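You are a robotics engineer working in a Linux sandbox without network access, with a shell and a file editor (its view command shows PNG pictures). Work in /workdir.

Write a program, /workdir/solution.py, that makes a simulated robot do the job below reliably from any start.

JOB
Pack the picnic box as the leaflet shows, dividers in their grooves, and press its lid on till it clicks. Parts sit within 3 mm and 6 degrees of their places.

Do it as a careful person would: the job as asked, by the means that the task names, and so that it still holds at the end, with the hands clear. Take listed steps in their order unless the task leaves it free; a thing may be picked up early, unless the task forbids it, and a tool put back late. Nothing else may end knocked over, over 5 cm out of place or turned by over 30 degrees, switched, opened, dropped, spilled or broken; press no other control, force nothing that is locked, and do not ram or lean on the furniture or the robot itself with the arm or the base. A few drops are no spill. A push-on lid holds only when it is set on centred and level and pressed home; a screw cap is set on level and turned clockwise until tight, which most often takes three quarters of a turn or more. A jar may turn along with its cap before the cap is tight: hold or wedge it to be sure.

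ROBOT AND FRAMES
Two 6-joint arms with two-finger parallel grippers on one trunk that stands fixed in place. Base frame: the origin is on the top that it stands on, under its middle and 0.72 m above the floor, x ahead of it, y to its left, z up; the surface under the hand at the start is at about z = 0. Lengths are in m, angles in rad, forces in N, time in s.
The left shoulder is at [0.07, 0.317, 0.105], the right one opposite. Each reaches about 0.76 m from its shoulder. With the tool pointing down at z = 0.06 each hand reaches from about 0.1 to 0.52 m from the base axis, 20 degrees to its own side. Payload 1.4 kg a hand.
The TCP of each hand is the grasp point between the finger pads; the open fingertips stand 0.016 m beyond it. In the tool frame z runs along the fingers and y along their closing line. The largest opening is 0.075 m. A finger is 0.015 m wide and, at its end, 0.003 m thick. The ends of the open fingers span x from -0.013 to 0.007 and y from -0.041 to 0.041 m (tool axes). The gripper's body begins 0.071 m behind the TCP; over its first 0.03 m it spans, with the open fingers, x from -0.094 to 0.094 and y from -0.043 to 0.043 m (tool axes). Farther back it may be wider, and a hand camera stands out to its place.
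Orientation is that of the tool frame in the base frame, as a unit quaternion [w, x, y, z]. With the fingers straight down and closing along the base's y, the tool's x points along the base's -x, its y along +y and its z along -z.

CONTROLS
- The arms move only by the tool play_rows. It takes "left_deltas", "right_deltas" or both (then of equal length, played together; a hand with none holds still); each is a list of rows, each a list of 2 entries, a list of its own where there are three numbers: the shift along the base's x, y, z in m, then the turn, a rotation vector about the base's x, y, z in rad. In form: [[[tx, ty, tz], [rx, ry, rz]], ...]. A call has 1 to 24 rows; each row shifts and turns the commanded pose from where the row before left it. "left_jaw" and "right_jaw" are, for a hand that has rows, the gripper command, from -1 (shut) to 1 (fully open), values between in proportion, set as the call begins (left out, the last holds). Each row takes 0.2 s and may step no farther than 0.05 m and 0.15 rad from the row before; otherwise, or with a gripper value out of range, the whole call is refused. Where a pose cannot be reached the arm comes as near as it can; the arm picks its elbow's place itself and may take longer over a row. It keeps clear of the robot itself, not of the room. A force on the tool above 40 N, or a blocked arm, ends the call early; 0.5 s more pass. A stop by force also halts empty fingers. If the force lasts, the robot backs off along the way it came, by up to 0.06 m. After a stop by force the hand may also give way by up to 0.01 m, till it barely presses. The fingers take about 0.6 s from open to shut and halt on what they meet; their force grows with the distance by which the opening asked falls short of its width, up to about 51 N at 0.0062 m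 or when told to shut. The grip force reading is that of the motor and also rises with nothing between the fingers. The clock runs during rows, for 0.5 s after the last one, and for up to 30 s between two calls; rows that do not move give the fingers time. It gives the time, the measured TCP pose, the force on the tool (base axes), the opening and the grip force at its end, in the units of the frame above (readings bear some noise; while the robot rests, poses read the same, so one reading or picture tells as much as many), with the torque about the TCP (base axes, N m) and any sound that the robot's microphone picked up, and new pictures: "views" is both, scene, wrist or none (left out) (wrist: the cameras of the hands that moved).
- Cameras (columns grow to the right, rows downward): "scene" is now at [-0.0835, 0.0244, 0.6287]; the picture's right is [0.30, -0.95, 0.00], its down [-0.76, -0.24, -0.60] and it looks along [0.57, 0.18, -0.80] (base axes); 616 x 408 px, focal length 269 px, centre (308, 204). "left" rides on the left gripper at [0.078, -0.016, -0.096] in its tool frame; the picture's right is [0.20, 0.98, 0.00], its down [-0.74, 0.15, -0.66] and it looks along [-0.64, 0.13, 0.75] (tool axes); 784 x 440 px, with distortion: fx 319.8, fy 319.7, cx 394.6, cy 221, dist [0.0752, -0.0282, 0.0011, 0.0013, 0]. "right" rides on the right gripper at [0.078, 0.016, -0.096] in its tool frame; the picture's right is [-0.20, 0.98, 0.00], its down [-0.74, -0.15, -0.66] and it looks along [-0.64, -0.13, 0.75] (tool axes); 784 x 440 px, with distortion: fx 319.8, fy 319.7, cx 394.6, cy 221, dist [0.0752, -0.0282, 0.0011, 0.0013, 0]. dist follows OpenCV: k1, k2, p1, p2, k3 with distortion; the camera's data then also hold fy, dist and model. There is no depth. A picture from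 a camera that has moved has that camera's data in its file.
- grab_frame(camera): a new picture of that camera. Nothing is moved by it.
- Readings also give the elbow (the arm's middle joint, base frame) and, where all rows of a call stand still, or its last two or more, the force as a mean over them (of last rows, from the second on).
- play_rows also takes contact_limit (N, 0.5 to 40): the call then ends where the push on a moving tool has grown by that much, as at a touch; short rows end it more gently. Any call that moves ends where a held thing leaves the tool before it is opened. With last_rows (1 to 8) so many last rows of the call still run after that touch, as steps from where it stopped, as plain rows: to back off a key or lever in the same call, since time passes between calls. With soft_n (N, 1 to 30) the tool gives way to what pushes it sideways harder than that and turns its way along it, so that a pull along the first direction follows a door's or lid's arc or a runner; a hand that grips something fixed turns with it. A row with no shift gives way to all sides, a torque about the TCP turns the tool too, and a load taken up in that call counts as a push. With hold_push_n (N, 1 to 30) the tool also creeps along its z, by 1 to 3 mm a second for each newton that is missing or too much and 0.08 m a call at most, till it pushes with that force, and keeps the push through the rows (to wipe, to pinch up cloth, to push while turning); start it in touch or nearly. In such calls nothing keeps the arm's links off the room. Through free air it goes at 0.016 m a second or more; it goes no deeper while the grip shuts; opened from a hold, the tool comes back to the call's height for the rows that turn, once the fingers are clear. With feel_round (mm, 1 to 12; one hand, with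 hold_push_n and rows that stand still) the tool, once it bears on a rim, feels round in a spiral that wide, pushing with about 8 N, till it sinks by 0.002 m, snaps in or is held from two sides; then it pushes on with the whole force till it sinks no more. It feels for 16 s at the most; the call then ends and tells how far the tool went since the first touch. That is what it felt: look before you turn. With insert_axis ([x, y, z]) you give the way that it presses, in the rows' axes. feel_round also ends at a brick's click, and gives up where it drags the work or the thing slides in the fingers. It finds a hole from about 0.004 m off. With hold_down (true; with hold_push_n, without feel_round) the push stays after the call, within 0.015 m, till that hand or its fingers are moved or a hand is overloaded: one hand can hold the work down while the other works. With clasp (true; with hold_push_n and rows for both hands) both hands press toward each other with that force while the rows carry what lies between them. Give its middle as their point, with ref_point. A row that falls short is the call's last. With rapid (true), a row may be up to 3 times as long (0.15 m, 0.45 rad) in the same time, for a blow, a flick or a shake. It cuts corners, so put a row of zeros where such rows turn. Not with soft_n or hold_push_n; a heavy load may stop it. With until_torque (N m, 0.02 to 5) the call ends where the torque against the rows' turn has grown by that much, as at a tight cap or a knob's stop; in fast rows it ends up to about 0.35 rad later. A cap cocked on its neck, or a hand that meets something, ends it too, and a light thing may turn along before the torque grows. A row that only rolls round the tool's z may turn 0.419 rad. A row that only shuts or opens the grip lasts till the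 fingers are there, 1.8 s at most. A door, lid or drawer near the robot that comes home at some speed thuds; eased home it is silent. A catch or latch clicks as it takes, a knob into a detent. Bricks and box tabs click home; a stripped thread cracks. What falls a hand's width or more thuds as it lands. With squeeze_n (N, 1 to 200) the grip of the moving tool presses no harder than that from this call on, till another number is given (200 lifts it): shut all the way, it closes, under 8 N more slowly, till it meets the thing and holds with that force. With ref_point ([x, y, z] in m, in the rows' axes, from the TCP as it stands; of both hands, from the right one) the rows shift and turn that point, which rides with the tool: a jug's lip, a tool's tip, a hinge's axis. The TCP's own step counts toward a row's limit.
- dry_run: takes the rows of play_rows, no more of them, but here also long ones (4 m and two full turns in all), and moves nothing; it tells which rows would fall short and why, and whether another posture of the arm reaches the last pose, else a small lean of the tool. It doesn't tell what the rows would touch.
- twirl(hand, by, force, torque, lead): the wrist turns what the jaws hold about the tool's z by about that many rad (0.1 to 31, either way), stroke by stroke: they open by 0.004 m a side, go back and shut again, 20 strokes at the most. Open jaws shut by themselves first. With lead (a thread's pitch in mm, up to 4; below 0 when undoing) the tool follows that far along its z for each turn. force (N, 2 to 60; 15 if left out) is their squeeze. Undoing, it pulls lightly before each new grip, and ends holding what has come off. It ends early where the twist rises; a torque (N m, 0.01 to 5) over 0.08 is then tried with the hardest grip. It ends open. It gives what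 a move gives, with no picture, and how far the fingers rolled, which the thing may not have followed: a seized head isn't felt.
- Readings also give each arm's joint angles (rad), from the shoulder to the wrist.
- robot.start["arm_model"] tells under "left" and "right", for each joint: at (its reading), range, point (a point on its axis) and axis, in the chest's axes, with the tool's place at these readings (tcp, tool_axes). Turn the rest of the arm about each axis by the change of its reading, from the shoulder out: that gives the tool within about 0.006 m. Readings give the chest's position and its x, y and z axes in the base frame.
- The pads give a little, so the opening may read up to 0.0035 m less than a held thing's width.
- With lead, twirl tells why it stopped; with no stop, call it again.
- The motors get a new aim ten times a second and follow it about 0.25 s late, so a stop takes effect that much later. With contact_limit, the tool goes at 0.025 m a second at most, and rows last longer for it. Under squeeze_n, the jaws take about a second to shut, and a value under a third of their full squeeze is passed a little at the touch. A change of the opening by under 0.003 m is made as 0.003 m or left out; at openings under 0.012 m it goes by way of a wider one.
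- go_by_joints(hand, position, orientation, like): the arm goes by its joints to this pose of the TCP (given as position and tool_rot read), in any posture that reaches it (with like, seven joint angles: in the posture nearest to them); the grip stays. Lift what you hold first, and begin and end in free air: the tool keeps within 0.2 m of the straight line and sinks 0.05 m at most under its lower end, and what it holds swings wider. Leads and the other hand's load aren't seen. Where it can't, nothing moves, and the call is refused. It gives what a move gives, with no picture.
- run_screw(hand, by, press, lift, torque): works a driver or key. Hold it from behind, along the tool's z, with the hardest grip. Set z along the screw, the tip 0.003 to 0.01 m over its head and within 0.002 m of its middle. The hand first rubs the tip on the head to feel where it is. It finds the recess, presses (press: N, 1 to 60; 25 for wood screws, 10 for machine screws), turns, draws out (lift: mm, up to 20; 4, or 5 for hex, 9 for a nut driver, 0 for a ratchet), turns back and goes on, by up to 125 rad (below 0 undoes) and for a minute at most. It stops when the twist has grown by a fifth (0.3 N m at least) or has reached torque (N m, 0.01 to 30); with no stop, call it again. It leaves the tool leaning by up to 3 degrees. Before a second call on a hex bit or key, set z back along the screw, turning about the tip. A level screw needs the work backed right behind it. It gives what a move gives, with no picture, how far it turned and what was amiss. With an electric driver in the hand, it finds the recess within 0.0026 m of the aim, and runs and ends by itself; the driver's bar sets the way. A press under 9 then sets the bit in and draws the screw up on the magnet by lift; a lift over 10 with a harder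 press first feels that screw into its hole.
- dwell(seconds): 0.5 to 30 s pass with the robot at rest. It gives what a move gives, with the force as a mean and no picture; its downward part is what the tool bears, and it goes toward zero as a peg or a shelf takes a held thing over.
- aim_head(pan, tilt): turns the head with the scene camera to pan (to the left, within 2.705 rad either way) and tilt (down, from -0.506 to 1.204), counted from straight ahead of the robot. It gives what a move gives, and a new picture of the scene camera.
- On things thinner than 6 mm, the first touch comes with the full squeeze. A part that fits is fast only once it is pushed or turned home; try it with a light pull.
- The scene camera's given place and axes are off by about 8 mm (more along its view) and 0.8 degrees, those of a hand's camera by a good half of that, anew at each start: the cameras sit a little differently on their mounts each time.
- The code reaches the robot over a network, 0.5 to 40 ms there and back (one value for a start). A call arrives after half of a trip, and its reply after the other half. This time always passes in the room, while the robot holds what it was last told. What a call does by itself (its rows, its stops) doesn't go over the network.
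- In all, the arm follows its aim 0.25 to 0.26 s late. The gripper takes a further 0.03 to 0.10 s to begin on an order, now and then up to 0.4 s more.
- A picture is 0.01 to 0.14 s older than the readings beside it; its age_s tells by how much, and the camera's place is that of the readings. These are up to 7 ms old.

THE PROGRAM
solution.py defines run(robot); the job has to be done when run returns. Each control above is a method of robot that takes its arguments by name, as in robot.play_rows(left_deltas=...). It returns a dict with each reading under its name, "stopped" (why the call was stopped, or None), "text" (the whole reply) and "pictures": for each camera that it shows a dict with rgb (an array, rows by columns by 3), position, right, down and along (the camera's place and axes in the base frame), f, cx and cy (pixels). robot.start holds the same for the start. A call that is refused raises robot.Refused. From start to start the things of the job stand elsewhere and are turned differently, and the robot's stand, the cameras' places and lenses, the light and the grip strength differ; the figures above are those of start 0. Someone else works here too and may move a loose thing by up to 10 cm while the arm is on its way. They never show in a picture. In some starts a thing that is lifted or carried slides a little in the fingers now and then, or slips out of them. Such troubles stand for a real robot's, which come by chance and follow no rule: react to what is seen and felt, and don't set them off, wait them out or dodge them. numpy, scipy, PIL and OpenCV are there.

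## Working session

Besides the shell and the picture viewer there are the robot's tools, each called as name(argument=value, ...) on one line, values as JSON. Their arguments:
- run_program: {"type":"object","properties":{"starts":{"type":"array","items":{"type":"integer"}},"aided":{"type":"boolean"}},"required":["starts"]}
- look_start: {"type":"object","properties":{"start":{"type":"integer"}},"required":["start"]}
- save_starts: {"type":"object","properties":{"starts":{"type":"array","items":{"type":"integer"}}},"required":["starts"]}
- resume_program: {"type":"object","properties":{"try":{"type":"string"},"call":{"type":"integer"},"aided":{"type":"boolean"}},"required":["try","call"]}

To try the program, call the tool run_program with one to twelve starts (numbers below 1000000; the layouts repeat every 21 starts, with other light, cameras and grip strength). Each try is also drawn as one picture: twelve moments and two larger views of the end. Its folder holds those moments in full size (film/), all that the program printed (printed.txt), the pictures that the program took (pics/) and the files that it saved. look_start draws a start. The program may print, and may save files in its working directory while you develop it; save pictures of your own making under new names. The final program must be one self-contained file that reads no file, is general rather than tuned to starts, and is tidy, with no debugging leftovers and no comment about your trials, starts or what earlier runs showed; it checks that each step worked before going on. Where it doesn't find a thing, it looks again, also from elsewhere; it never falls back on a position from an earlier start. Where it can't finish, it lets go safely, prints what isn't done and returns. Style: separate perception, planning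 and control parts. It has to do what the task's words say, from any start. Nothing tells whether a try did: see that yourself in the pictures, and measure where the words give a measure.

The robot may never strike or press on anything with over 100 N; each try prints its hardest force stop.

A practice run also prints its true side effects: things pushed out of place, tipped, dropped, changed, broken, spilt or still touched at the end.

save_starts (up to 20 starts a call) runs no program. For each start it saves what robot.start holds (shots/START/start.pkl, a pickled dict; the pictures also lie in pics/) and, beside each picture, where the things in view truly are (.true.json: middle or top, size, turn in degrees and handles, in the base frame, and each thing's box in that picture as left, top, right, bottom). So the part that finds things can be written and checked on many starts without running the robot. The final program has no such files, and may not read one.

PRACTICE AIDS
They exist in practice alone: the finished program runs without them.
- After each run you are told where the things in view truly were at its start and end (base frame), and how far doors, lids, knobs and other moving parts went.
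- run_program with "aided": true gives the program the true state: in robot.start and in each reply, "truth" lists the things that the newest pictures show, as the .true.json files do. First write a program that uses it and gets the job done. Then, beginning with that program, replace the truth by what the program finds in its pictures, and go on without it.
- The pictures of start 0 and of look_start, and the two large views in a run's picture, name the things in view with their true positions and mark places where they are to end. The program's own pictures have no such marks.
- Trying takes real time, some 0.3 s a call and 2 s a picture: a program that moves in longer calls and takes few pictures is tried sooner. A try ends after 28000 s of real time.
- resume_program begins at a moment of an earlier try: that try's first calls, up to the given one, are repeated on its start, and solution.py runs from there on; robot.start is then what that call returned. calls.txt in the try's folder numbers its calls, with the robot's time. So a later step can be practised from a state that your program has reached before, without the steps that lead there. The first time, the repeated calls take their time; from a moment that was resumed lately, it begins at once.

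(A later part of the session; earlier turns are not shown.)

```bash
cd /workdir && cat src/f_control.py
```

```text
# ======================================================================================
# Control: moving an arm
# ======================================================================================

class Setback(Exception):
    """A step did not work out and has to be begun again."""


class Slip(Setback):
    """The robot reports that the held thing has left the fingers; with soft food that is often a false alarm."""


class Arm:
    """Moves one hand, and passes on to the scene what the robot reports."""

    STRIDE, SWING, ROWS = 0.04, 0.14, 24
    STICTION = np.array([6, 7, 12, 10, 7, 6]) * 1e-3    # how far a joint's aim may stray before it follows
    SETTLING = (2.2, -1.6, 1.05, -0.5, 0)

    def __init__(self, robot, planner, hand):
        self.robot, self.planner, self.scene, self.hand = robot, planner, planner.scene, hand
        self.command, self.settled = hand.reading, 1
        self.snapped = False    # whether the lid has been heard to snap on while this hand held it

    def _length(self, step):
        return max(norm(step[:3]) / self.STRIDE, norm(step[3:]) / self.SWING)

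    def _falls_short(self, reply):
        return any(key.startswith(self.hand.name + " hand") for key in reply)

    def play(self, *readings, still=0, opening=None, **options):
        """Lead the arm through readings, a row or more for each."""
        name, rows = self.hand.name, []
        for start, end in zip((self.command, *readings), readings):
            step = step_between(start, end)
            count = int(self._length(step)) + 1
            rows += [(step / count).reshape(2, 3).tolist()] * count
        rows += [[[0, 0, 0], [0, 0, 0]]] * still
        if opening is not None:
            options[name + "_jaw"] = float(np.clip(2 * opening / OPEN - 1, -1, 1))
        for first in range(0, len(rows), self.ROWS):
            try:
                reply = self.robot.play_rows(**{name + "_deltas": rows[first:first + self.ROWS]}, **options)
            except self.robot.Refused as refusal:
                self.resume()
                raise Setback(str(refusal))
            self.scene.read(reply)
            self.snapped |= self.hand.held is self.scene.lid and any(word in reply.get("heard", "") for word in ("snap", "click"))
            log("HEARD", reply["heard"]) if "heard" in reply else 0  #DEV
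            short = self._falls_short(reply)
            if readings and (short or "force" in (reply["stopped"] or "")):
                self.planner.barred.append((self.hand, self.hand.truth(readings[-1])))
            if short or reply["stopped"]:
                log("STOP", reply["stopped"], [(k, v) for k, v in reply.items() if " hand" in k])  #DEV
                self.resume()
                reason = reply["stopped"] or "the arm does not reach there"
                raise Slip(reason) if "left the tool" in reason else Setback(reason)
        self.command = readings[-1] if readings else self.command

    def resume(self):
        """Go on from where the tool has got to."""
        self.command, self.settled = self.hand.reading, 0

    def _reading_for(self, pose):
        reading = self.hand.reading_for(pose)
        if self.hand.linkage.joints(reading)[2] < Linkage.BEND + 0.08:
            self.planner.barred.append((self.hand, pose))
            raise Setback("the arm would be overstretched")
        return reading

    def _rocked(self, reading, amount):
        """A reading with every joint rocked a little, in the way that shifts the fingertips least."""
        linkage = self.hand.linkage
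        joints = linkage.joints(reading)
        ways = np.array(list(itertools.product((1,), *[(1, -1)] * 4, (1,)))) * self.STICTION
        way = ways[norm((linkage.tool(joints + ways) - linkage.tool(joints))[:, :3, 3]).argmin()]
        rocked = (joints + amount * way).clip(np.minimum(linkage.LOW, joints), np.maximum(linkage.HIGH, joints))
        return linkage.tool(rocked) @ inverse(linkage.tool(joints)) @ reading

    def slide(self, *poses, settle=True, alarms=4, **options):
        """Go straight through true poses. Rocking the joints on the way keeps their friction from holding them back."""
        way = [self.command]
        for pose in poses:
            start, step = way[-1], step_between(way[-1], self._reading_for(pose))
            count = max(int(max(norm(step[:3]) / (9 * MM), norm(step[3:]) / 0.07)) + 1, min(len(poses), 2))
            way += [stepped(start, step * k / count) for k in range(1, count + 1)]
        amounts = [1.6 * (-1) ** k for k in range(len(way) - 2, 0, -1)] + list(self.SETTLING if settle else [0])
        try:
            self.play(*map(self._rocked, way[1:] + way[-1:] * len(self.SETTLING), amounts), **options)
        except Slip:
            held = self.hand.held
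            if not (alarms and held and not held.kind.squeeze and self.holds(self.hand.girth)):
                raise
            return self.slide(*poses, settle=settle, alarms=alarms - 1, **options)
        lag = step_between(self.command, self.hand.reading)
        log("   slide", lag * 1e3, self.hand.force)  #DEV
        if settle and (norm(lag[:3]) < 2.5 * MM or self.settled == 0):
            self.settled += 1
            self.command = stepped(self.command, lag / min(self.settled, 6))

    def miss(self, pose, lever=25 * MM):
        """How far the worst of the points within a lever's length of the pads is from where it should be."""
        step = step_between(self.hand.pose @ shift(*BITE), pose @ shift(*BITE))
        return max(norm(step[:3]), lever * norm(step[3:]))

    def steer(self, goal, tolerance, lever=25 * MM, rounds=3, watch=(), **options):
        """Slide to a goal, which each look refines, until the tool is seen within the tolerance of it."""
        for _ in range(rounds):
            self.slide(goal(), **options)
            self.look(*watch)
            log("   miss", step_between(self.hand.pose, goal()) * 1e3)  #DEV
            if self.miss(goal(), lever) < tolerance:
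                return
        if self.miss(goal(), lever) > tolerance + 3 * MM:
            raise Setback("the hand does not get where it should")

    def lowest(self, pose):
        """The height of the lowest point of the gripper, or of what it holds, at a tool pose."""
        return carry(pose, load_points(self.hand))[:, 2].min()

    def above(self, pose):
        """A pose raised clear of everything on the table, with the wrist bent no further than it can."""
        linkage = self.hand.linkage
        reading = self.hand.reading_for(raised(self.hand, pose, max(self.planner.cruise() - self.lowest(pose), 0)))
        joints = linkage.joints(reading)
        eased = np.r_[joints[:3], joints.clip(linkage.LOW + 0.03, linkage.HIGH - 0.03)[3:]]
        return self.hand.truth(linkage.tool(eased) @ inverse(linkage.tool(joints)) @ reading)

    def rise(self):
        if self.lowest(self.hand.pose) < self.planner.cruise() - 8 * MM:
            self.slide(self.above(self.hand.pose), settle=False)
        if self.lowest(self.hand.pose) < self.planner.cruise() - 14 * MM:
            self.resume()
            self.slide(self.above(self.hand.pose))

    def reaches(self, *poses):
        """Ask the robot whether it would travel to a true pose and slide on to others; if not, the last is barred."""
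        self.rise()
        readings = [self.hand.reading_for(pose) for pose in poses]
        way = [self.command, *self.planner.route(self.hand, self.hand.reading, readings[0])[5::5], *readings[1:]]
        rows = [step_between(start, end).reshape(2, 3).tolist() for start, end in zip(way, way[1:])]
        reply = self.robot.dry_run(**{self.hand.name + "_deltas": rows})
        if self._falls_short(reply):
            log("BARRED", reply["text"][:130])  #DEV
            self.planner.barred.append((self.hand, poses[-1]))
        return not self._falls_short(reply)

    def travel(self, pose, opening=None):
        """Go over everything on the table to a true pose."""
        self.rise()
        way, kept = self.planner.route(self.hand, self.hand.reading, self._reading_for(pose)), [self.command]
        for reading, after in zip(way[1:], way[2:]):
            turned = abs(self.hand.linkage.joints(after) - self.hand.linkage.joints(kept[-1]))[:3].max()
            if self._length(step_between(kept[-1], after)) >= 1 or turned > self.SWING:
                kept.append(reading)
        self.play(*kept[1:], way[-1], still=2, opening=opening)
        log("   travel", step_between(self.hand.pose, pose) * 1e3)  #DEV

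    def look(self, *watch):
        """Take a picture, which has to show the watched things."""
        self.scene.observe(self.hand.name, self.robot.grab_frame(camera=self.hand.name)["pictures"][self.hand.name])
        self.expect(*watch)

    def expect(self, *things):
        for thing in things:
            if not self.scene.shows(thing):
                if thing is not self.hand.held:
                    self.scene.lose(thing)
                raise Setback("the %s is not where it was" % thing.kind.name)

    def work_jaws(self, *readings, **order):
        """Give the fingers an order and time; food that gives in them is easily reported as gone, so that is ignored."""
        with contextlib.suppress(Setback):
            self.play(*readings, still=not readings, **order)

    def close(self, width, squeeze):
        """Shut the fingers on something of a width, with a force or else till it is slightly dented; tells if they hold it."""
        if squeeze:
            self.play(still=1, opening=0, squeeze_n=squeeze)
            return self.holds(width)
        start, force = self.hand.width, 1
        for tries_left in range(4, -1, -1):
            self.work_jaws(shift(z=0.2 * MM) @ self.command, self.command, opening=0, squeeze_n=force)
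            dent = width - self.hand.width
            log(" nip", "%.1f" % ((start - width) * 1e3), force, "%.1f" % (dent * 1e3), self.hand.grip)  #DEV
            if dent > width / 3:
                return False
            if (1.5 * MM < dent < 4.6 * MM and self.hand.grip < 3.5) or not tries_left:
                break
            force = min(self.hand.grip + 0.6, 3) if dent < 0 and self.hand.grip > 1.3 else 1
            self.work_jaws(opening=max(start, width + RUN_UPS[0]), squeeze_n=200)
        self.work_jaws(opening=self.hand.width + 0.2 * MM, squeeze_n=200)
        return dent > 1.5 * MM or self.holds(width)

    def holds(self, width):
        """Whether the fingers bear on something of about this width."""
        forces = [self.hand.grip]
        while np.mean(forces) < 1.2 and len(forces) < 3:
            self.work_jaws()
            forces.append(self.hand.grip)
        log(" holds", self.hand.width * 1e3, width * 1e3, forces)  #DEV
        return np.mean(forces) > 0.5 and 0.5 * width < self.hand.width < 1.2 * width + 3 * MM


# ======================================================================================
# Control: the job
# ======================================================================================

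class Packer:
    """Packs the parts one by one, and checks each step by sight or touch."""

    ATTEMPTS = 12
    PRESSES = ((0, 19), (-2, 21), (2, 21), (0, 30))     # the lid's sidestep along the box in mm, and the force in N

    def __init__(self, robot):
        self.robot, self.scene = robot, Scene(robot.start)
        self.planner = Planner(self.scene)
        self.arms = {hand: Arm(robot, self.planner, hand) for hand in self.planner.hands}
        self.attempts, self.placings = Counter(), Counter()
        self.reviews, self.reviewed = 0, False
        self.since = 0      # the count of pictures when the last review began
        self.move, self.unseen, self.presses = None, 0, 0
        self.gaze = robot.start["head pan, tilt"]

    @property
    def closed(self):
        return any(arm.snapped for arm in self.arms.values())

    def run(self):
        self.scene.observe("scene", self.robot.start["pictures"]["scene"])
        self.finish()

    def finish(self):
        while (thing := self.upcoming()) and self.attempts[thing] < self.ATTEMPTS:
            checkpoint(self, thing)  #DEV
            self.attempts[thing] += 1
            try:
                self.advance(thing)
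            except (Setback, ValueError) as setback:
                log("ERROR", __import__("traceback").format_exc()) if isinstance(setback, ValueError) else 0  #DEV
                print("Setback with the %s: %s" % (thing.kind.name, setback))
                log("SETBACK", setback)  #DEV
        self.withdraw()
        undone = [t.kind.name for t in self.scene.parts if not t.packed or self.planner.misfit(t) > 1]
        undone += ["lid"] * (not self.closed)
        print("Not done: " + ", ".join(undone) if undone else "The box is packed and its lid has clicked home.")

    def leeway(self, thing):
        """The share of the tolerance that a part may use up: little at first, more once it has been set right."""
        return max(min(0.5 + 0.17 * self.placings[thing], 1.2), 0.83 * (self.reviews > 0))

    def upcoming(self):
        """The thing to deal with next; the box itself stands for a look at it from both sides."""
        scene = self.scene
        held = [hand.held for hand in self.arms if hand.held]
        if held or self.closed:
            return None if self.closed else held[0]
        part = self.planner.next_part()
        if not scene.box.sure or not (part or self.reviewed):
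            return scene.box
        return part or scene.lid

    def advance(self, thing):
        """Bring a thing one stage nearer to where it belongs."""
        self.steady()
        if thing is self.scene.box:
            return self.review()
        self.locate(self.scene.box)
        if not isinstance(thing.parent, Hand):
            self.locate(thing)
            packable = thing.parent is self.scene.box and thing.kind is not LID
            if packable and (self.verified(thing) or not self.mendable(thing)):
                log("PACKED", thing.kind.name, "%.2f" % self.planner.misfit(thing))  #DEV
                thing.packed = True
                if thing.kind in DIVIDERS and self.planner.misfit(thing) < 1:
                    self.scene.settle(thing, self.planner.place(thing))
                return
            if self.beyond_reach(thing):
                return self.rake(thing)
            self.pick(thing)
            self.reviewed &= thing.kind is LID or self.reviews > 2
        self.scene.focus, arm = thing, self.arms[thing.parent]
        due = thing is (self.planner.next_part() or self.scene.lid) and self.move.spot is None and self.unseen < 2
        if not (due and self.planner.set_down(arm.hand, self.planner.delivery(thing), self.move.width)):
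            self.set_aside(arm)
        elif thing.kind in DIVIDERS:
            self.insert(arm)
        elif thing.kind is LID:
            self.cover(arm)
        else:
            self.put(arm, lambda: self.planner.delivery(thing), self.scene.box)

    def steady(self):
< truncated lines 294-342 >
... are still in their places."""
        box = self.scene.box
        self.locate(box)
        packed, self.since = [thing for thing in self.scene.parts if thing.packed], self.scene.count
        for thing in packed:
            thing.packed = not thing.kind.small
        try:
            for axis in (0, 1) if packed else (1,):
                self.inspect(box.middle, box.pose[:3, axis], 0.09)
        finally:
            for thing in packed:
                thing.packed = thing.seen > self.since and self.planner.misfit(thing) < max(0.83, self.leeway(thing))
        self.reviewed = len(packed) == len(self.scene.parts)
        self.reviews += self.reviewed
        log("REVIEW", " ".join("%.2f" % self.planner.misfit(t) + "?" * (t.seen <= self.since) for t in packed))  #DEV

    def mendable(self, thing):
        """Whether a part that is off its place can be taken out again."""
        return self.attempts[thing] < self.ATTEMPTS - 2 and self.planner.choose(thing) is not None

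    def verified(self, thing):
        """Whether a part in the box is in its place; if that is in doubt, it is looked at from two sides."""
        for axis in (0, 1):
            if thing.seen <= self.since or self.leeway(thing) < self.planner.misfit(thing) < 3:
                self.inspect(thing.middle, thing.pose[:3, axis] if thing.kind in DIVIDERS else self.scene.box.pose[:3, axis])
        if thing.lost:
            raise Setback("it is not where it was put")
        return self.planner.misfit(thing) <= self.leeway(thing)

    def lookouts(self, thing):
        """Look ever more widely for a thing, pausing after each look."""
        yield
        if thing.parent:
            yield self.inspect(thing.middle, thing.pose[:3, 0])
        yield self.overview()
        if thing.known:
            yield self.inspect(thing.middle, distance=0.1)
        for hand, arm in self.arms.items():
            arm.travel(self.planner.parking(hand))
        for sideways, down in ((0, 0), (0.5, -0.15), (-0.6, 0), (0, 0.25)):
            yield self.overview(sideways, down)
        for point in self.planner.beats(thing):
            with contextlib.suppress(Setback):
                self.inspect(point, distance=0.1)
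            yield

    def locate(self, thing):
        """Find a thing and confirm it from close by."""
        self.scene.focus = thing
        for _ in self.lookouts(thing):
            if not thing.lost and not thing.sure:
                count = self.scene.count
                for axis in (0, 1):
                    if not (thing.sure or thing.lost):
                        self.inspect(thing.middle, np.zeros(3) if thing.kind.small and not axis else thing.pose[:3, axis])
                if thing.seen > count:
                    thing.sure = True
                else:
                    self.scene.refute(thing)
                    if thing.kind.small and self.planner.next_part() is not thing:
                        raise Setback("it was something else")
            if not thing.lost:
                return
        self.scene.phantoms.clear()
        self.scene.unsearched[:] = 1
        self.attempts[thing] += self.ATTEMPTS // 3
        raise Setback("the %s is not to be found" % thing.kind.name)

    # ---- taking -----------------------------------------------------------------------

    def approach(self, thing, strokes):
        """Hover over a thing, ready for the best grip on it as it is seen from there."""
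        prefer = None
        for _ in range(40):
            thing.reconsider()
            move = self.planner.choose(thing, prefer, strokes)
            if move is None:
                break
            arm, pose = self.arms[move.hand], thing.pose @ move.tool
            if prefer and prefer[0] is arm.hand and arm.miss(arm.above(pose), 0.06) < 25 * MM:
                if arm.reaches(arm.above(pose), pose):
                    return arm, move
                continue
            log("pick", thing.kind.name, move.hand.name, np.array(move.cost) * (1, 1e3), thing.middle * 1e3, "tilt %.0f" % (np.arccos(-(thing.pose @ move.tool)[2, 2]) / DEG), move.spot is None)  #DEV
            self.make_way(arm, thing.middle)
            if arm.reaches(arm.above(pose), pose):
                arm.travel(arm.above(pose), move.opening - 7 * MM * (not thing.kind.squeeze))
                arm.look(thing)
                prefer = move.hand, pose
        self.planner.barred.clear()
        thing.sure = False
        if thing is self.upcoming() and (other := self.planner.neighbour(thing)):
            self.pick(other) if other.sure else self.locate(other)
        raise Setback("no grip reaches it")

    def pick(self, thing, strokes=None):
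        arm, move = self.approach(thing, strokes)
        height = carry(thing.pose, thing.kind.points)[:, 2].max() + 7 * MM - arm.lowest(thing.pose @ move.tool)
        arm.steer(lambda: raised(arm.hand, thing.pose @ move.tool, np.clip(height, 10 * MM, 40 * MM)), 3 * MM,
                  watch=[thing], opening=move.opening)
        if thing.reconsider():
            raise Setback("it lies the other way round")
        arm.steer(lambda: thing.pose @ move.tool, 1.8 * MM)
        if not arm.close(move.width, thing.kind.squeeze):
            arm.play(still=3, opening=move.opening, squeeze_n=200)
            self.scene.lose(thing)
            raise Setback("the fingers did not close on it")
        self.scene.take(arm.hand, thing, inverse(move.tool), move.width)
        self.move, self.unseen = move, 0
        arm.rise()

    def beyond_reach(self, thing):
        """Whether a far part has no grip, or has withstood the grips tried on it."""
        far = thing.kind.small and self.planner.remoteness(thing) > EASY_REACH + 0.015
        return far and (self.attempts[thing] % 4 == 0 or self.planner.choose(thing) is None)

    def rake(self, thing):
        """Draw a part nearer under the lid, which is then in hand and has to be set aside."""
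        lid = self.scene.lid
        self.locate(lid)
        strokes = self.planner.strokes(thing)
        if not strokes:
            raise Setback("it is out of reach")
        self.pick(lid, strokes)
        arm, stroke, seen = self.arms[lid.parent], self.move.stroke, thing.middle
        log("rake", len(stroke), stroke[0][:3, 3] * 1e3, stroke[-1][:3, 3] * 1e3)  #DEV
        goal, _ = self.bring(arm, lambda: shift(*(thing.middle - seen) * (1, 1, 0)) @ stroke[0], None)
        arm.steer(lambda: goal(shift(z=32 * MM)), 4 * MM, 0.1)
        arm.steer(goal, 3 * MM, 0.1)
        ways = [pose @ inverse(stroke[0]) for pose in stroke[1:]]
        poses = [way @ goal() for way in ways]
        thing.put(ways[-2] @ thing.pose, spread(np.array([10, 10, 3]), 8))
        thing.sure = False
        arm.slide(*poses, settle=False)
        arm.rise()

    # ---- setting down -----------------------------------------------------------------

    def bring(self, arm, target, parent):
        """Carry the held thing to above a target; gives a function for the tool's pose there, and the room it has."""
        thing = arm.hand.held

        def goal(offset=np.eye(4)):
            return target() @ choice[0] @ offset @ inverse(thing.local)

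        self.make_way(arm, target()[:3, 3])
        while choice := self.planner.set_down(arm.hand, target(), self.move.width):
            if arm.reaches(arm.above(goal()), goal()):
                break
        else:
            raise Setback("it cannot be set down as it is held")
        log("bring room", choice[1] * 1e3)  #DEV
        arm.travel(arm.above(goal()))
        arm.look(*[parent] * bool(parent))
        if not self.scene.shows(thing) and self.unseen < 2:
            self.unseen += 1
            raise Setback("it is not seen in the fingers")
        return goal, choice[1]

    def release(self, arm, parent, opening):
        thing = arm.hand.held
        opening = min(max(opening, arm.hand.width + 3.2 * MM), OPEN)
        arm.play(still=2, opening=opening)
        if arm.hand.girth + 3 * MM < arm.hand.width < opening - 2.5 * MM:     # the fingers are wedged in something
            arm.play(still=2, opening=arm.hand.width - 3 * MM)
        self.scene.leave(arm.hand, parent, self.planner.place(thing)[2, 3] if parent else self.scene.level(thing.middle))
        self.placings[thing] += parent is not None
        arm.rise()
        if thing.kind in DIVIDERS:
            arm = self.inspect(thing.middle, thing.pose[:3, 0])
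        else:
            arm.look()
        arm.expect(thing)
        log("DONE", thing.kind.name, "%.2f" % self.planner.misfit(thing), self.planner.error(thing))  #DEV

    def put(self, arm, target, parent):
        goal, room = self.bring(arm, target, parent)
        if parent is None and not self.planner.vacant(arm.hand.held, target()):
            raise Setback("something lies on the spot")
        thing = arm.hand.held
        cupped = parent and thing.kind in CAKES
        if parent:
            aside = np.zeros(3) if cupped else self.planner.entry(arm.hand, goal(), self.move.width)
            log("   entry", aside @ parent.pose[:3, :3] * 1e3)  #DEV
            arm.steer(lambda: shift(*aside + (0, 0, 35 * MM)) @ goal(), 1.2 * MM, watch=[parent])
            if aside.any():
                arm.steer(lambda: shift(*aside + (0, 0, 6 * MM)) @ goal(), 3 * MM, rounds=1)
        arm.steer(goal, (1.2 if parent else 2.5) * MM, rounds=2)
        if parent and thing.lost:
            self.unseen += 1
            raise Setback("it has shifted in the fingers")
        self.release(arm, parent, self.move.width + 2 * np.clip(room, 1.2 * MM, (1.7 if cupped else 6) * MM))

    def set_aside(self, arm):
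        """Set the held thing down on a free spot, to be taken again in a better grip."""
        spot, hand = self.move.spot, arm.hand
        if spot is None or not self.planner.vacant(hand.held, spot) or not self.planner.set_down(hand, spot, self.move.width):
            spot = self.move.spot = self.planner.refuge(hand, self.move.width)
        if spot is None:
            raise Setback("there is no free spot for it")
        self.put(arm, lambda: spot, None)

    def lower(self, arm):
        """Lower the held thing where it is until it touches, and let go."""
        with contextlib.suppress(Setback):
            arm.slide(shift(z=-arm.lowest(arm.hand.pose)) @ arm.hand.pose, settle=False, contact_limit=4)
        self.release(arm, None, OPEN)

    def square(self, arm):
        """Press the held divider on the box's floor in a light grip, so that it sits square in the fingers."""
        thing, box = arm.hand.held, self.scene.box
        ratings = [self.planner.set_down(arm.hand, pose, self.move.width) for pose in self.planner.stands(thing)]
        side = np.argmin([rating[2] if rating else np.inf for rating in ratings])
        goal, _ = self.bring(arm, lambda: self.planner.stands(thing)[side], box)
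        arm.steer(lambda: goal(shift(z=14 * MM)), 2 * MM, watch=[box])
        arm.slide(goal(shift(z=-3 * MM)), settle=False, opening=0, squeeze_n=5)
        arm.close(self.move.width, thing.kind.squeeze)
        arm.look()
        self.scene.seat(arm.hand, FLOOR)
        log("   seated", twist_of(arm.hand.held.local @ self.move.tool) * 1e3, arm.hand.force)  #DEV

    def insert(self, arm):
        """Feel the far end into its groove and push it home along the box, then feel the near end down into its own."""
        thing, box = arm.hand.held, self.scene.box
        self.square(arm)
        goal, _ = self.bring(arm, lambda: self.planner.place(thing), box)
        half, near = thing.kind.half[0], -np.sign((goal() @ thing.local)[:3, 0] @ box.pose[:3, :2].sum(1))

        def stage(height, back, dip=7, far_side=0, near_side=0):
            """The tool's pose for the near end's height, the far end's dip and either end's sidestep, in mm."""
            end = shift(near * half)
            slant = turn(2, near * (near_side - far_side) * MM / half / 2) @ turn(1, -near * dip * MM / half / 2)
            return goal(shift(near * back * MM, near_side * MM, height * MM) @ end @ slant @ inverse(end))

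        def offset():
            """How far the divider's middle is from its place, back towards the near end and up."""
            there = inverse(goal() @ thing.local) @ thing.pose
            return near * there[0, 3], there[2, 3]

        arm.steer(lambda: stage(34, 9), 1.5 * MM, half, watch=[box, thing])
        arm.steer(lambda: stage(25, 9), 0.9 * MM, half)
        for sway, home in ((1.2, 2.2), (2, 2.8), (3, 3.4)):
            first = 5 if thing.kind is LONG_DIVIDER else 7.5
            ways = zip((first, first - 1, first - 2, first - 3, first - 4, 0, -1), sway * np.array([0, 1, -1, 1, -1, 0.4, 0]))
            arm.slide(*[stage(25, back, 7, side, side / 2) for back, side in ways])
            self.scene.jostle()
            arm.look()
            log("   home", np.array(offset()) * 1e3, self.planner.error(thing))  #DEV
            if offset()[0] < home * MM:
                break
        else:
            raise Setback("it has not found its first groove")
        arm.steer(lambda: stage(24, -0.6, 5), 0.9 * MM, half, rounds=2)
        ways = zip((22, 21, 20, 19, 18, 15), (0, 1.2, -1.2, 1.8, -1.8, 0))
        arm.slide(*[stage(height, -0.5, 2, 0, side) for height, side in ways])
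        for _ in range(2):
            self.scene.jostle()
            arm.look()
            log("   in", np.array(offset()) * 1e3, self.planner.error(thing), arm.hand.force)  #DEV
            if arm.hand.force[2] > 6 and offset()[1] > 9 * MM:
                raise Setback("it has not found its second groove")
            arm.slide(stage(-1, 0, 0))
        self.release(arm, box, 15 * MM)

    def cover(self, arm):
        """Set the lid on, centred and level, and press it ever harder until it snaps."""
        lid, box = arm.hand.held, self.scene.box
        goal, _ = self.bring(arm, lambda: self.planner.place(lid), box)
        arm.steer(lambda: goal(shift(z=24 * MM)), 1.5 * MM, 0.1, watch=[box])
        arm.steer(lambda: goal(shift(z=13 * MM)), 1 * MM, 0.1)
        along, most = self.PRESSES[self.presses % len(self.PRESSES)]
        seat = goal(shift(along * MM))
        arm.slide(shift(z=2 * MM) @ seat)
        for depth in (3, 5, 7, 9, 12, 16, 20, 24):
            if not arm.snapped and arm.hand.force[2] < most:
                arm.play(arm.hand.reading_for(shift(z=-depth * MM) @ seat), still=2)
                log("   press", depth, arm.hand.force)  #DEV
        arm.play(arm.hand.reading_for(shift(z=10 * MM * (not arm.snapped)) @ seat))
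        if not arm.snapped:     # its rim may have shifted something, so the box is looked over again
            self.presses, self.reviewed = self.presses + 1, False
            self.scene.jostle()
            self.move.spot = self.planner.refuge(arm.hand, self.move.width)
            raise Setback("it has not snapped on")
        self.release(arm, box, self.move.width + 16 * MM)


def run(robot):
    Packer(robot).run()
```

```bash
cd /workdir && cat src/e_plan.py
```

```text
# ======================================================================================
# Planning
# ======================================================================================

IMPOSSIBLE = 1e3
EASY_REACH = 0.66
RUN_UPS = np.array([4.5, 7.5, 10.5]) * MM    # lightly shut fingers close in 3 mm steps; from here, one ends in a slight dent


def _gripper_cloud():
    """Points on a shut gripper, and the side that each moves to as it opens."""
    points = []
    for z in (15.8, 14, 12, 10, 8, 5.5, 3, 0, -4, -8, -13, -19, -26, -35, -47, -55):
        back, front, inner, outer = (np.interp(z, FINGER[:, 0], column) for column in FINGER.T[1:])
        across = np.linspace(back, front, 4 if z > -10 else 5)
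        points += [(x, side * outer, z, side) for side in (-1, 1) for x in across]
        points += [(x, side * inner, z, side) for side in (-1, 1) for x in (back, front)]
    points += [(x, y, z, 0) for x in (-94, -45, 10) for y in (-62, -25, 25, 62) for z in (-58, -95)]
    points += [(x, y, z, 0) for x, z in ((35, -125), (68, -96), (86, -89), (102, -108), (-80, -166)) for y in (-27, 0, 27)]
    points = np.array(points, float)
    return points[:, :3] * MM, points[:, 3:] * (0, 1, 0)


GRIPPER, GRIPPER_SIDES = _gripper_cloud()
PADS = (abs(GRIPPER[:, 1]) < 1 * MM) & (GRIPPER[:, 2] > -15 * MM)


def gripper_points(width):
    return GRIPPER + GRIPPER_SIDES * np.reshape(width, np.shape(width) + (1, 1)) / 2


def load_points(hand):
    """Points on a gripper and on what it holds, in the tool's frame."""
    held = [carry(hand.held.local, hand.held.kind.points)] if hand.held else []
    return np.vstack([gripper_points(hand.width), *held])


def clearance(points, obstacles, enough, floor=True):
    """For each set of points, the distance to the table or the nearest (solid, pose)."""
    flat = points.reshape(-1, 3)
    room = np.minimum(flat[:, 2], enough) if floor else np.full(len(flat), enough)
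    low, high = flat.min(0), flat.max(0)
    for solid, pose in obstacles:
        centre = pose[:3, :3] @ solid.centre + pose[:3, 3]
        extent = abs(pose[:3, :3]) @ (solid.high - solid.low) / 2 + enough
        if (centre + extent > low).all() and (centre - extent < high).all():
            near = np.flatnonzero(flat[:, 2] < centre[2] + extent[2])
            near = near[(abs(flat[near, :2] - centre[:2]) < extent[:2]).all(1)]
            room[near] = np.minimum(room[near], solid.distance(carry(inverse(pose), flat[near])))
    return room.reshape(points.shape[:-1]).min(-1)


@dataclass(eq=False)
class Grip:
    """A way of holding a part: the tool's pose in the part's frame, up to the part's symmetry."""
    tool: np.ndarray
    width: float
    span: float     # the width as the open fingers pass it
    cost: float
    final: bool     # whether the part may go into the box held like this


def spins(kind):
    return turn(2, np.arange(0, 360, 10 if kind.is_round else 180) * DEG)


def grips(kind, far):
    """Steep grips for the box, flat ones for a long reach, and ones from the side for a toppled thing."""
    ways = []

    def add(pitches, bites, offsets=(0,), sides=(0,), rolls=(0,)):
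        ways.extend(itertools.product(pitches, bites, offsets, sides, rolls))

    if kind in DIVIDERS:
        add((0, 10, 20), kind.bites)
    elif kind is LID:
        add((-15, 0, 10, 20, 30, 40), kind.bites[:2], sides=(0, 90))
        flat = (47, 54, 59, 63, 65, 67)[:6 if far else 4], kind.bites[far:2 + far]
        add(*flat, (0, -16), (0, -15, 15, -27, 27))
        add(*flat, sides=(90, 78, 102, 67, 113, 58, 122))
    else:
        sides, offsets = ((0,), (0, -5, -9)) if kind.is_round else ((0, 90), (0,))
        add((-44, -36, -15, 0, 10, 20, 30, 40), kind.bites, sides=sides)
        add((47, 53, 57, 62, 68, 73), kind.bites[-2:], offsets, sides, (0, -14, 14) if far else (0,))
        add((47, 54), kind.bites[:1], rolls=(0, -14, 14))
        add((-135, -115, -90, -70, -55, 70, 90, 115, 135), kind.bites[:len(kind.topples)])
    found = []
    for pitch, bite, offset, side, roll in ways:
        tool = (shift(offset * MM, 0, bite * MM) @ turn(2, side * DEG) @ turn(0, roll * DEG) @ turn(1, -pitch * DEG)
                @ DOWN @ shift(*-BITE))
        skew = abs((side + 45) % 90 - 45)
        heights, halves = kind.solids[0].layers.T[[0, 1 if side > 45 else 2]]
        width = 2 * np.interp(np.linspace(bite - 5.5, bite + 12) * MM, heights, halves).max()
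        cost = 0.15 * kind.bites.index(bite) + 0.3 * (side > 45) + 0.1 * (abs(roll) + skew) + abs(offset) * 0.15 * kind.small
        final = not side and not roll and -20 < pitch <= (30 if kind.small else 20)
        found.append(Grip(tool, width, width + 0.6 * MM * skew, cost, final))
    return found


@dataclass
class Move:
    """One pick and set-down: the hand, its pose in the part's frame, and the part's next resting pose."""
    hand: Hand
    tool: np.ndarray
    width: float
    opening: float
    spot: np.ndarray = None     # None for the part's place in the box
    stroke: list = None         # poses that the part is led through before it is set down


class Planner:
    """Chooses hands, grips, stops on the way and routes."""

    def __init__(self, scene):
        self.scene = scene
        self.hands = list(scene.hands.values())
        self.barred = []    # (hand, tool pose) that the robot would not reach

    def place(self, thing):
        """Where the leaflet puts a thing, in the base frame."""
        if thing.kind is LID:
            return self.scene.box.pose @ shift(z=20 * MM)
        kind, u, v, angle = PLAN[self.scene.parts.index(thing)]
        level = FLOOR + CUP_FLOOR * (kind in CAKES)
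        return self.scene.box.pose @ shift(u * MM, v * MM, level) @ turn(2, angle * DEG)

    def delivery(self, thing):
        """Where a thing is let go: just above its place, and for a cake halfway towards the middle of its cup."""
        pose = shift(z=(3 if thing.kind in CAKES else 0.5) * MM) @ self.place(thing)
        if thing.kind in CAKES:
            cup = self.scene.parts[self.scene.parts.index(thing) - len(CAKES)]
            pose[:2, 3] += (cup.middle - self.place(cup)[:3, 3])[:2] / 2
        return pose

    def stands(self, thing):
        """Two slanting poses in which a divider can be stood on the box's floor, clear of the grooves."""
        middle = self.scene.box.pose @ shift(0 if thing.kind is LONG_DIVIDER else -40 * MM, -24.5 * MM, FLOOR)
        along = heading(self.place(thing)) - heading(middle)
        return [middle @ turn(2, along + slant * DEG) for slant in (-22, 22)]

    def misfit(self, thing):
        """How far a thing is from its place, as a share of what is allowed."""
        if thing.lost or thing.parent is not self.scene.box:
            return np.inf
        kind, off = thing.kind, inverse(self.place(thing)) @ thing.pose
        cosine = off[2, 2] if kind.is_round else (abs(np.diag(off)[:3]).sum() - 1) / 2
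        shares = [norm(carry(off, kind.middle[None])[0] - kind.middle) / (3 * MM), np.arccos(min(cosine, 1)) / (6 * DEG)]
        if not kind.small:
            shares.append(abs(carry(off, kind.points)[:, 2] - kind.points[:, 2]).max() / (3.5 * MM))
        return max(shares)

    def error(self, thing):  #DEV
        off = inverse(self.place(thing)) @ thing.pose  #DEV
        off = off @ turn(2, -heading(off) if thing.kind.is_round else np.pi * (off[0, 0] < 0))  #DEV
        return np.r_[(carry(off, thing.kind.middle[None])[0] - thing.kind.middle) / MM, rotvec(off[:3, :3]) / DEG]  #DEV
  #DEV
    def next_part(self):
        """The first part in the leaflet's order that is not yet packed; of like parts, the nearest goes first."""
        parts = self.scene.parts
        first = next((thing for thing in parts if not thing.packed), None)
        if first is None or first.parent:
            return first
        nearest = min((thing for thing in parts if thing.kind is first.kind and not thing.parent),
                      key=lambda t: np.inf if t.lost else self.remoteness(t))
        i, j = parts.index(first), parts.index(nearest)
        parts[i], parts[j] = nearest, first
        return nearest

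    def cruise(self):
        """A height above everything on the table but the leaflet."""
        lid = self.scene.lid
        return (90 if lid.parent is self.scene.box else 68) * MM

    def obstacles(self, *but):
        poses = [(t, t.pose) for t in self.scene.things if t.known and t not in but and not isinstance(t.parent, Hand)]
        fixed = [(solid, shift(*hand.linkage.base)) for solid in FOOT for hand in self.hands]
        fixed += [(COUNTER, self.scene.mat.pose)] if self.scene.mat.known else []
        return [(solid, pose) for thing, pose in poses for solid in thing.solids] + fixed

    def _slack(self, hand, poses):
        """How far a hand's joints keep from their limits at true poses; none where the robot has declined to go."""
        slack = hand.linkage.slack(hand.reading_for(poses, rounds=1))
        for barred in (pose for owner, pose in self.barred if owner is hand):
            alike = (poses * barred)[..., :3, :3].sum((-1, -2)) > 1 + 2 * np.cos(12 * DEG)
            slack[alike & (norm(poses[..., :3, 3] - barred[:3, 3]) < 0.02)] = 0
        return slack

    def _rate(self, thing, pose, tools, widths, gap, tolerance=-0.2 * MM):
        """Cost per hand of each tool pose (part's frame) on a thing at a pose, and the room it leaves."""
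        poses = pose @ tools
        slack = np.array([np.minimum(self._slack(hand, poses), self._slack(hand, raised(hand, poses, 0.045)) + 0.03)
                          for hand in self.hands])
        room = np.full(slack.shape[1:], -1.0)
        usable = slack.max(0) > 0.04
        if usable.any():
            own = [(solid, pose) for solid in thing.solids[1:] if thing.kind is LID]
            widths = np.broadcast_to(widths, usable.shape)[usable]
            shut = gripper_points(np.maximum(widths - 5 * MM, 0.75 * widths))[:, PADS]
            points = carry(poses[usable], np.hstack([gripper_points(widths + 2 * gap), shut]))
            room[usable] = clearance(points, self.obstacles(thing) + own, 10 * MM)
        straight = np.array([hand.linkage.joints(poses)[..., 2] - 0.5 for hand in self.hands]).clip(0)
        cost = (np.exp(-(slack.clip(0) - 0.04) / 0.12) + 1.5 * np.exp(-straight / 0.25) + 3 * np.exp(-straight / 0.07)
                + 2 * np.exp(-room.clip(-2 * MM) / (1.5 * MM)) + 3 * (1 + poses[..., 2, 2]))
        return np.where((slack > 0.04) & (room > -tolerance), cost, IMPOSSIBLE), room

    def choose(self, thing, prefer=None, strokes=None):
        """The best next move for a thing: into the box, to a free spot, or through a stroke and back. None if there is none."""
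        kind, options = thing.kind, grips(thing.kind, bool(self.remoteness(thing) > EASY_REACH))
        tools = spins(kind) @ np.array([grip.tool for grip in options])[:, None]
        spans = np.array([[grip.span] for grip in options])
        own = np.array([grip.cost for grip in options])
        final = np.array([grip.final for grip in options])

        def rate(pose, among=None, gap=3.5 * MM):
            among, costs = useful if among is None else among, np.full((2, len(options)), IMPOSSIBLE)
            costs[:, among] = self._rate(thing, pose, tools[among], spans[among], gap)[0].min(-1)
            return costs

        put = rate(self.delivery(thing), final, 1.5 * MM)
        gap = (1.5 if thing.parent and kind.small else 3.5) * MM
        pick, room = self._rate(thing, thing.pose, tools, spans, gap)
        if prefer:
            kept = inverse(thing.pose) @ prefer[1]
            pick += 0.5 * (3 - (tools[..., :3, :3] * kept[:3, :3]).sum((-1, -2))).clip(max=0.6)
            pick[1 - self.hands.index(prefer[0])] += 1
        take = pick.min(-1) + own
        useful = final | (take.min(0) < IMPOSSIBLE) | thing.toppled
        plans = [(take + put, None)]
        if strokes:
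            plans = [(take + rate(stroke[0]) + rate(stroke[-1]), thing.pose, stroke) for stroke in strokes]
        elif kind not in DIVIDERS and 2.8 < plans[0][0].min() and take.min() < IMPOSSIBLE:
            for standing, leaning, lying in self._stops(thing):
                upright = rate(standing)
                onward = (upright + own + put).min() + 1
                plans.append((take + upright + onward, standing))
                if min(total.min() for total, _ in plans) >= IMPOSSIBLE:
                    plans += [(take + rate(pose) + onward + 1, pose) for pose in leaning]
                    for pose in lying:
                        there = rate(pose)
                        plans.append((take + there + (there + own + upright).min() + onward + 3, pose))
        total, *way = min(plans, key=lambda plan: plan[0].min())
        if total.min() >= IMPOSSIBLE:
            return None
        hand, index = np.unravel_index(total.argmin(), total.shape)
        grip, spin = options[index], pick[hand, index].argmin()
        gap += np.clip(room[index, spin] / 2, 0, 4.5 * MM)
        opening = grip.span + 2 * gap
        if not kind.squeeze:
            opening = grip.width + max(run_up for run_up in RUN_UPS if run_up <= max(opening - grip.width, RUN_UPS[0]))
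        move = Move(self.hands[hand], tools[index, spin], grip.width, min(opening, OPEN), *way)
        move.cost = total.min(), room[index, spin]  #DEV
        return move

    def _stops(self, thing):
        """Poses at free spots: each an upright one, ones that keep the thing's lean, and ones that leave it lying."""
        kind, lean = thing.kind, np.arccos(min(abs(thing.pose[2, 2]), 1))
        for spot in self._free_spots(thing):
            turned = [resting(kind, turn(2, yaw) @ thing.pose, spot[:3, 3]) for yaw in np.arange(12) * 30 * DEG]
            for k in range(1 if kind.is_round else 6):
                leaning = turned if k == 0 and 3 * DEG < lean < 35 * DEG else []
                yield spot @ turn(2, k * 30 * DEG), leaning, turned if k == 0 and lean >= 35 * DEG else []

    def nearest_foot(self, point):
        return min((hand.foot for hand in self.hands), key=lambda foot: norm(point - foot))

    def remoteness(self, thing):
        return norm(thing.middle - self.nearest_foot(thing.middle))

    def strokes(self, thing):
        """Ways to rake a far thing nearer in a corner of the lid, round the mat's edge if it stands off the mat."""
        scene, foot, margin = self.scene, self.nearest_foot(thing.middle), 12 * MM
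        radius, axes = thing.kind.half.max(), scene.mat.pose[:3, :2].T
        axes = axes * np.sign(axes @ (foot - thing.middle))[:, None]
        path = [thing.middle * (1, 1, 0)]
        grounded = scene.on_mat(path[0])[0] < 3 * MM - radius and thing.pose[2, 2] > np.cos(7 * DEG)
        while len(path) < 4 or (norm(path[-1] - foot) > EASY_REACH - margin and len(path) < 30):
            steps = path[-1] + margin * np.array([(foot - path[-1]) / norm(foot - path[-1]), *axes])
            climbs = scene.on_mat(steps) > max(scene.on_mat(path[-1])[0] + 0.1 * MM, -radius - margin - 3 * MM)
            path.append(steps[np.argmin(climbs & grounded)])
        height = max(carry(thing.pose, thing.kind.points)[:, 2].max() - 22 * MM, MAT.height + 4 * MM)
        strokes = [[shift(*point + (half - radius - margin) @ axes + (0, 0, height)) @ turn(2, heading(scene.mat.pose) + yaw)
                    for point in path] for half, yaw in ((LID_HOLLOW, 0), (LID_HOLLOW[::-1], 90 * DEG))]
        return [stroke for stroke in strokes if all(self.vacant(scene.lid, pose, thing, scene.cloth) for pose in stroke)]

    def refuge(self, hand, width):
        """A free spot at which the held thing can be set down as it is held; None if there is none."""
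        stops = list(self._stops(hand.held))
        poses = [stop[0] for stop in stops] + [pose for stop in stops for pose in stop[1] + stop[2]]
        return next((pose for pose in poses if self.set_down(hand, pose, width)), None)

    def vacant(self, thing, pose, *but):
        others, own = self.obstacles(thing, self.scene.mat, *but), [(solid, pose) for solid in thing.solids]
        theirs = np.vstack([carry(there, solid.points) for solid, there in others])
        return min(clearance(points, solids, 5 * MM, floor=False)
                   for points, solids in ((carry(pose, thing.kind.points), others), (theirs, own))) > 2 * MM

    def _free_spots(self, thing):
        """Bare, level places to set a thing down: one handy for each arm, and one that both reach."""
        grid = np.stack(np.meshgrid(np.arange(-0.4, 0.4, 0.015), np.arange(-0.27, 0.13, 0.015), [0.0]), -1)
        points = carry(self.scene.mat.pose, grid.reshape(-1, 3))
        inside = self.scene.on_mat(points)
        size = thing.kind.radius if thing.kind.small else norm(thing.kind.half)
        room = clearance(points[:, None] + (0, 0, 0.017), self.obstacles(thing, self.scene.mat), 0.2, floor=False) - size
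        level = (abs(inside) > size + 5 * MM) if thing.kind.small else inside > 0.07
        reach = np.array([norm(points - hand.linkage.base) for hand in self.hands])
        crowding = 2 * np.exp(-room / 0.025) + IMPOSSIBLE * ~(level & (room > 8 * MM)) + 0.3 * (inside < 0)
        awkward = ((reach - 0.33) / 0.13) ** 2
        points[:, 2] = MAT.height * (inside > 0)
        costs = [crowding + extra for extra in (*awkward, awkward.mean(0))]
        picks = dict.fromkeys(cost.argmin() for cost in costs if cost.min() < 4)
        return [shift(*points[i]) @ turn(2, heading(self.scene.mat.pose)) for i in picks]

    def set_down(self, hand, pose, width):
        """The spin of the held thing at a pose that suits the hand best, its room and its cost; None if none does."""
        thing, options = hand.held, spins(hand.held.kind)
        costs, room = self._rate(thing, pose, options @ inverse(thing.local), width, 1.5 * MM, tolerance=1.5 * MM)
        cost = costs[self.hands.index(hand)]
        return (options[cost.argmin()], room[cost.argmin()], cost.min()) if cost.min() < IMPOSSIBLE else None

    def entry(self, hand, pose, width):
        """The level sidestep at which the held thing comes down on a tool pose most freely."""
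        steps = np.array(list(itertools.product(*[(0, -1.5, 1.5, -3, 3, -4.5, 4.5)] * 2, [0]))) * MM @ self.scene.box.pose[:3, :3].T
        obstacles = self.obstacles(hand.held, self.scene.mat)
        obstacles = [(solid, there) for solid, there in obstacles if solid is not BOX.solids[1]]
        body = np.vstack([carry(shift(z=k * MM) @ pose @ hand.held.local, hand.held.kind.points) for k in (2, 10, 18)])
        room = np.minimum(clearance(body + steps[:, None], obstacles, 5 * MM, floor=False),
                          clearance(carry(pose, gripper_points(width)) + steps[:, None], obstacles, 5 * MM, floor=False) + 1 * MM)
        best = (room - 0.3 * norm(steps)).argmax()
        return steps[best] * (room[best] > room[0] + 1 * MM)

    def neighbour(self, thing):
        """The loose part that stands nearest to a thing, if one is near enough to be in the fingers' way."""
        gaps = {other: clearance(other.middle[None], [(solid, thing.pose) for solid in thing.solids], 0.1, floor=False)
                for other in self.scene.parts if other.kind.small and not (other.lost or other.parent or other is thing)}
        return min((other for other in gaps if gaps[other] < 0.07), key=lambda other: (other.sure, gaps[other]), default=None)

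    def viewpoint(self, point, across, distance):
        """A hand, and its pose for a look at a point from a distance; the view crosses a direction, if one is given."""
        tilts, swings, further = (grid.ravel() for grid in np.meshgrid(
            np.arange(0, 67, 11) * DEG, np.arange(-100, 101, 20) * DEG, (0, 0.04, 0.1, 0.2)))
        views = []
        for hand in self.hands:
            x, y, _ = point - hand.linkage.base
            poses = shift(*point) @ turn(2, np.arctan2(y, x)) @ turn(1, -tilts) @ turn(2, swings) @ DOWN
            poses[:, :3, 3] += (0.2 * poses[:, :3, 0] - poses[:, :3, 2]) * (distance + 16 * MM + further)[:, None]
            poses[:, 2, 3] += (self.cruise() - carry(poses, load_points(hand))[..., 2].min(1)).clip(0)
            room = clearance(carry(poses, gripper_points(OPEN)), self.obstacles(), 12 * MM)
            slack = self._slack(hand, poses)
            costs = (np.hypot(x, y) + 0.17 * tilts + 0.05 * abs(swings) + 5 * further + 50 * (12 * MM - room)
                     + (poses[:, :3, 0] @ across) ** 2 + 0.2 * np.exp(-slack.clip(0) / 0.15)
                     + IMPOSSIBLE * ((slack < 0.06) | (room < 2 * MM)))
            views.append((costs.min(), hand, poses[costs.argmin()]))
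        return min(views, key=lambda view: view[0])[1:]

    def beats(self, thing):
        """Points to search from close by: where a thing's paint was seen from afar, then where least has been seen."""
        scene, points = self.scene, []
        for hint in scene.hints.pop(thing.kind, [])[::-1]:
            taken = points + [t.middle for t in scene.parts if t.sure]
            if all(norm((hint - point)[:2]) > 0.025 for point in taken):
                points.append(hint)
        near = norm(AROUND_MAT[:, None] - AROUND_MAT) < 0.08
        for k in range(18 * scene.mat.known):
            if k % 2 and points:
                yield points.pop(0)
                continue
            cells = carry(scene.mat.pose, AROUND_MAT)
            reach = np.min([norm(cells - hand.linkage.base) for hand in self.hands], 0)
            odds = scene.unsearched * (reach > 0.08) * (reach < 0.78) * (norm(cells) > 0.08)
            best = (odds * (near @ odds)).argmax()
            scene.unsearched[near[best]] *= 0.4
            yield cells[best]

    def parking(self, hand, point=np.zeros(3)):
        """A pose out of the way near the arm's foot: higher over furniture, and aside if the other arm has to reach near there."""
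        outward = np.sign(hand.linkage.base[1]) * (65 if norm(point - hand.linkage.base) < 0.22 else 15) * DEG
        spot = shift(*hand.linkage.base) @ turn(2, outward) @ shift(0.28 if hand.held is self.scene.lid else 0.2)
        low, high = spot @ shift(z=0.15) @ DOWN, spot @ shift(0.02, 0, 0.27) @ turn(1, -40 * DEG) @ DOWN
        return low if clearance(carry(low, load_points(hand)), self.obstacles(), 25 * MM) > 20 * MM else high

    def crowds(self, idle, busy, point):
        """Whether an idle hand stands near the line on which the other arm reaches for a point."""
        line = np.linspace(busy.linkage.base, point, 12)
        here = idle.pose[:3, 3]
        return norm((line - here)[:, :2]).min() < 0.3 and norm(here - self.parking(idle, point)[:3, 3]) > 0.04

    def route(self, hand, start, goal):
        """Readings along a free way between two readings, clear of the table's things and the leaflet."""
        linkage, obstacles = hand.linkage, self.obstacles()
        cloud = load_points(hand)
        first, last = linkage.joints(start), linkage.joints(goal)
        share = np.linspace(0, 1, 41)
        straight = linkage.tool(first + (last - first) * share[:, None])
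        true = hand.pose @ inverse(hand.reading)
        lowest = carry(true @ straight, cloud)[..., 2].min(1)
        bulge = np.sin(share * np.pi).clip(0) ** 0.7
        sag = (np.minimum(np.interp(share, (0, 1), lowest[[0, -1]]), self.cruise()) - lowest).clip(0)
        detours = np.array(list(itertools.product(*[(0, -0.05, 0.05, -0.12, 0.12)] * 2, (0, 0.02, 0.05))))
        best = None
        for detour in detours[norm(detours).argsort(kind="stable")]:
            way = straight.copy()
            way[:, :3, 3] += np.outer(sag, (0, 0, 1)) + np.outer(bulge, detour)
            room = clearance(carry(true @ way, cloud), obstacles, 15 * MM)
            needed = np.minimum(room[0] + 0.06 * share, room[-1] + 0.06 * (1 - share)).clip(max=max(room[[0, -1]].min(), 5 * MM))
            merit = (room - needed).min() - (linkage.slack(way[1:-1]).min() < 0.005)
            if best is None or merit > best[0]:
                best = merit, way
            if merit > -1 * MM:
                break
        return best[1]


def raised(hand, poses, height):
    """Tool poses lifted by a height, and drawn in as far as a stretched arm needs for that."""
    lifted = shift(z=height) @ poses
    lifted[..., :3, 3] += hand.linkage.overreach(lifted @ inverse(poses) @ hand.reading_for(poses, rounds=1))
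    return lifted
```

```bash
cd /workdir && sed -n 290,346p src/f_control.py
```

```text
        else:
            self.put(arm, lambda: self.planner.delivery(thing), self.scene.box)

    def steady(self):
        """Make sure that what should be in a hand still is, and that both hands are clear of the table's things."""
        for hand, arm in self.arms.items():
            if hand.held:
                arm.play(still=3)
            if hand.held and not arm.holds(hand.girth):
                arm.look()
                if not self.scene.shows(hand.held) or hand.held.kind.squeeze:
                    print("The %s has slipped out of the fingers." % hand.held.kind.name)
                    self.scene.lose(hand.held)
                    arm.play(still=2, opening=min(hand.girth + 20 * MM, OPEN))
            arm.rise()

    def withdraw(self):
        """Set down whatever is still held, and draw both hands back."""
        for hand, arm in self.arms.items():
            steps = [] if self.closed else [self.steady, lambda: hand.held and self.set_aside(arm)]
            for step in steps + [lambda: hand.held and self.lower(arm), lambda: arm.travel(self.planner.parking(hand))]:
                with contextlib.suppress(Setback):
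                    step()

    # ---- looking ----------------------------------------------------------------------

    def overview(self, sideways=0.0, down=0.0):
        reply = self.robot.aim_head(pan=self.gaze[0] + sideways, tilt=min(self.gaze[1] + down, 1.2))
        self.scene.read(reply)
        self.scene.observe("scene", reply["pictures"]["scene"])

    def make_way(self, arm, point):
        """Draw the other arm back if it stands near a point."""
        for other in self.arms.values():
            if other is not arm and self.planner.crowds(other.hand, arm.hand, point):
                other.travel(self.planner.parking(other.hand, point))

    def inspect(self, point, across=np.zeros(3), distance=0.07):
        """Look at a point with the hand that reaches it best, across a direction if one is given."""
        for _ in range(12):
            hand, pose = self.planner.viewpoint(point, across, distance)
            arm = self.arms[hand]
            self.make_way(arm, point)
            if arm.reaches(pose):
                break
        else:
            raise Setback("no hand gets a view of it")
        arm.travel(pose, opening=None if hand.held or hand.width > 20 * MM else OPEN)
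        arm.look()
        return arm

    def review(self):
        """Look at the box from its long side and its short side, and note which parts are still in their places."""
        box = self.scene.box
        self.locate(box)
        packed, self.since = [thing for thing in self.scene.parts if thing.packed], self.scene.count
        for thing in packed:
```

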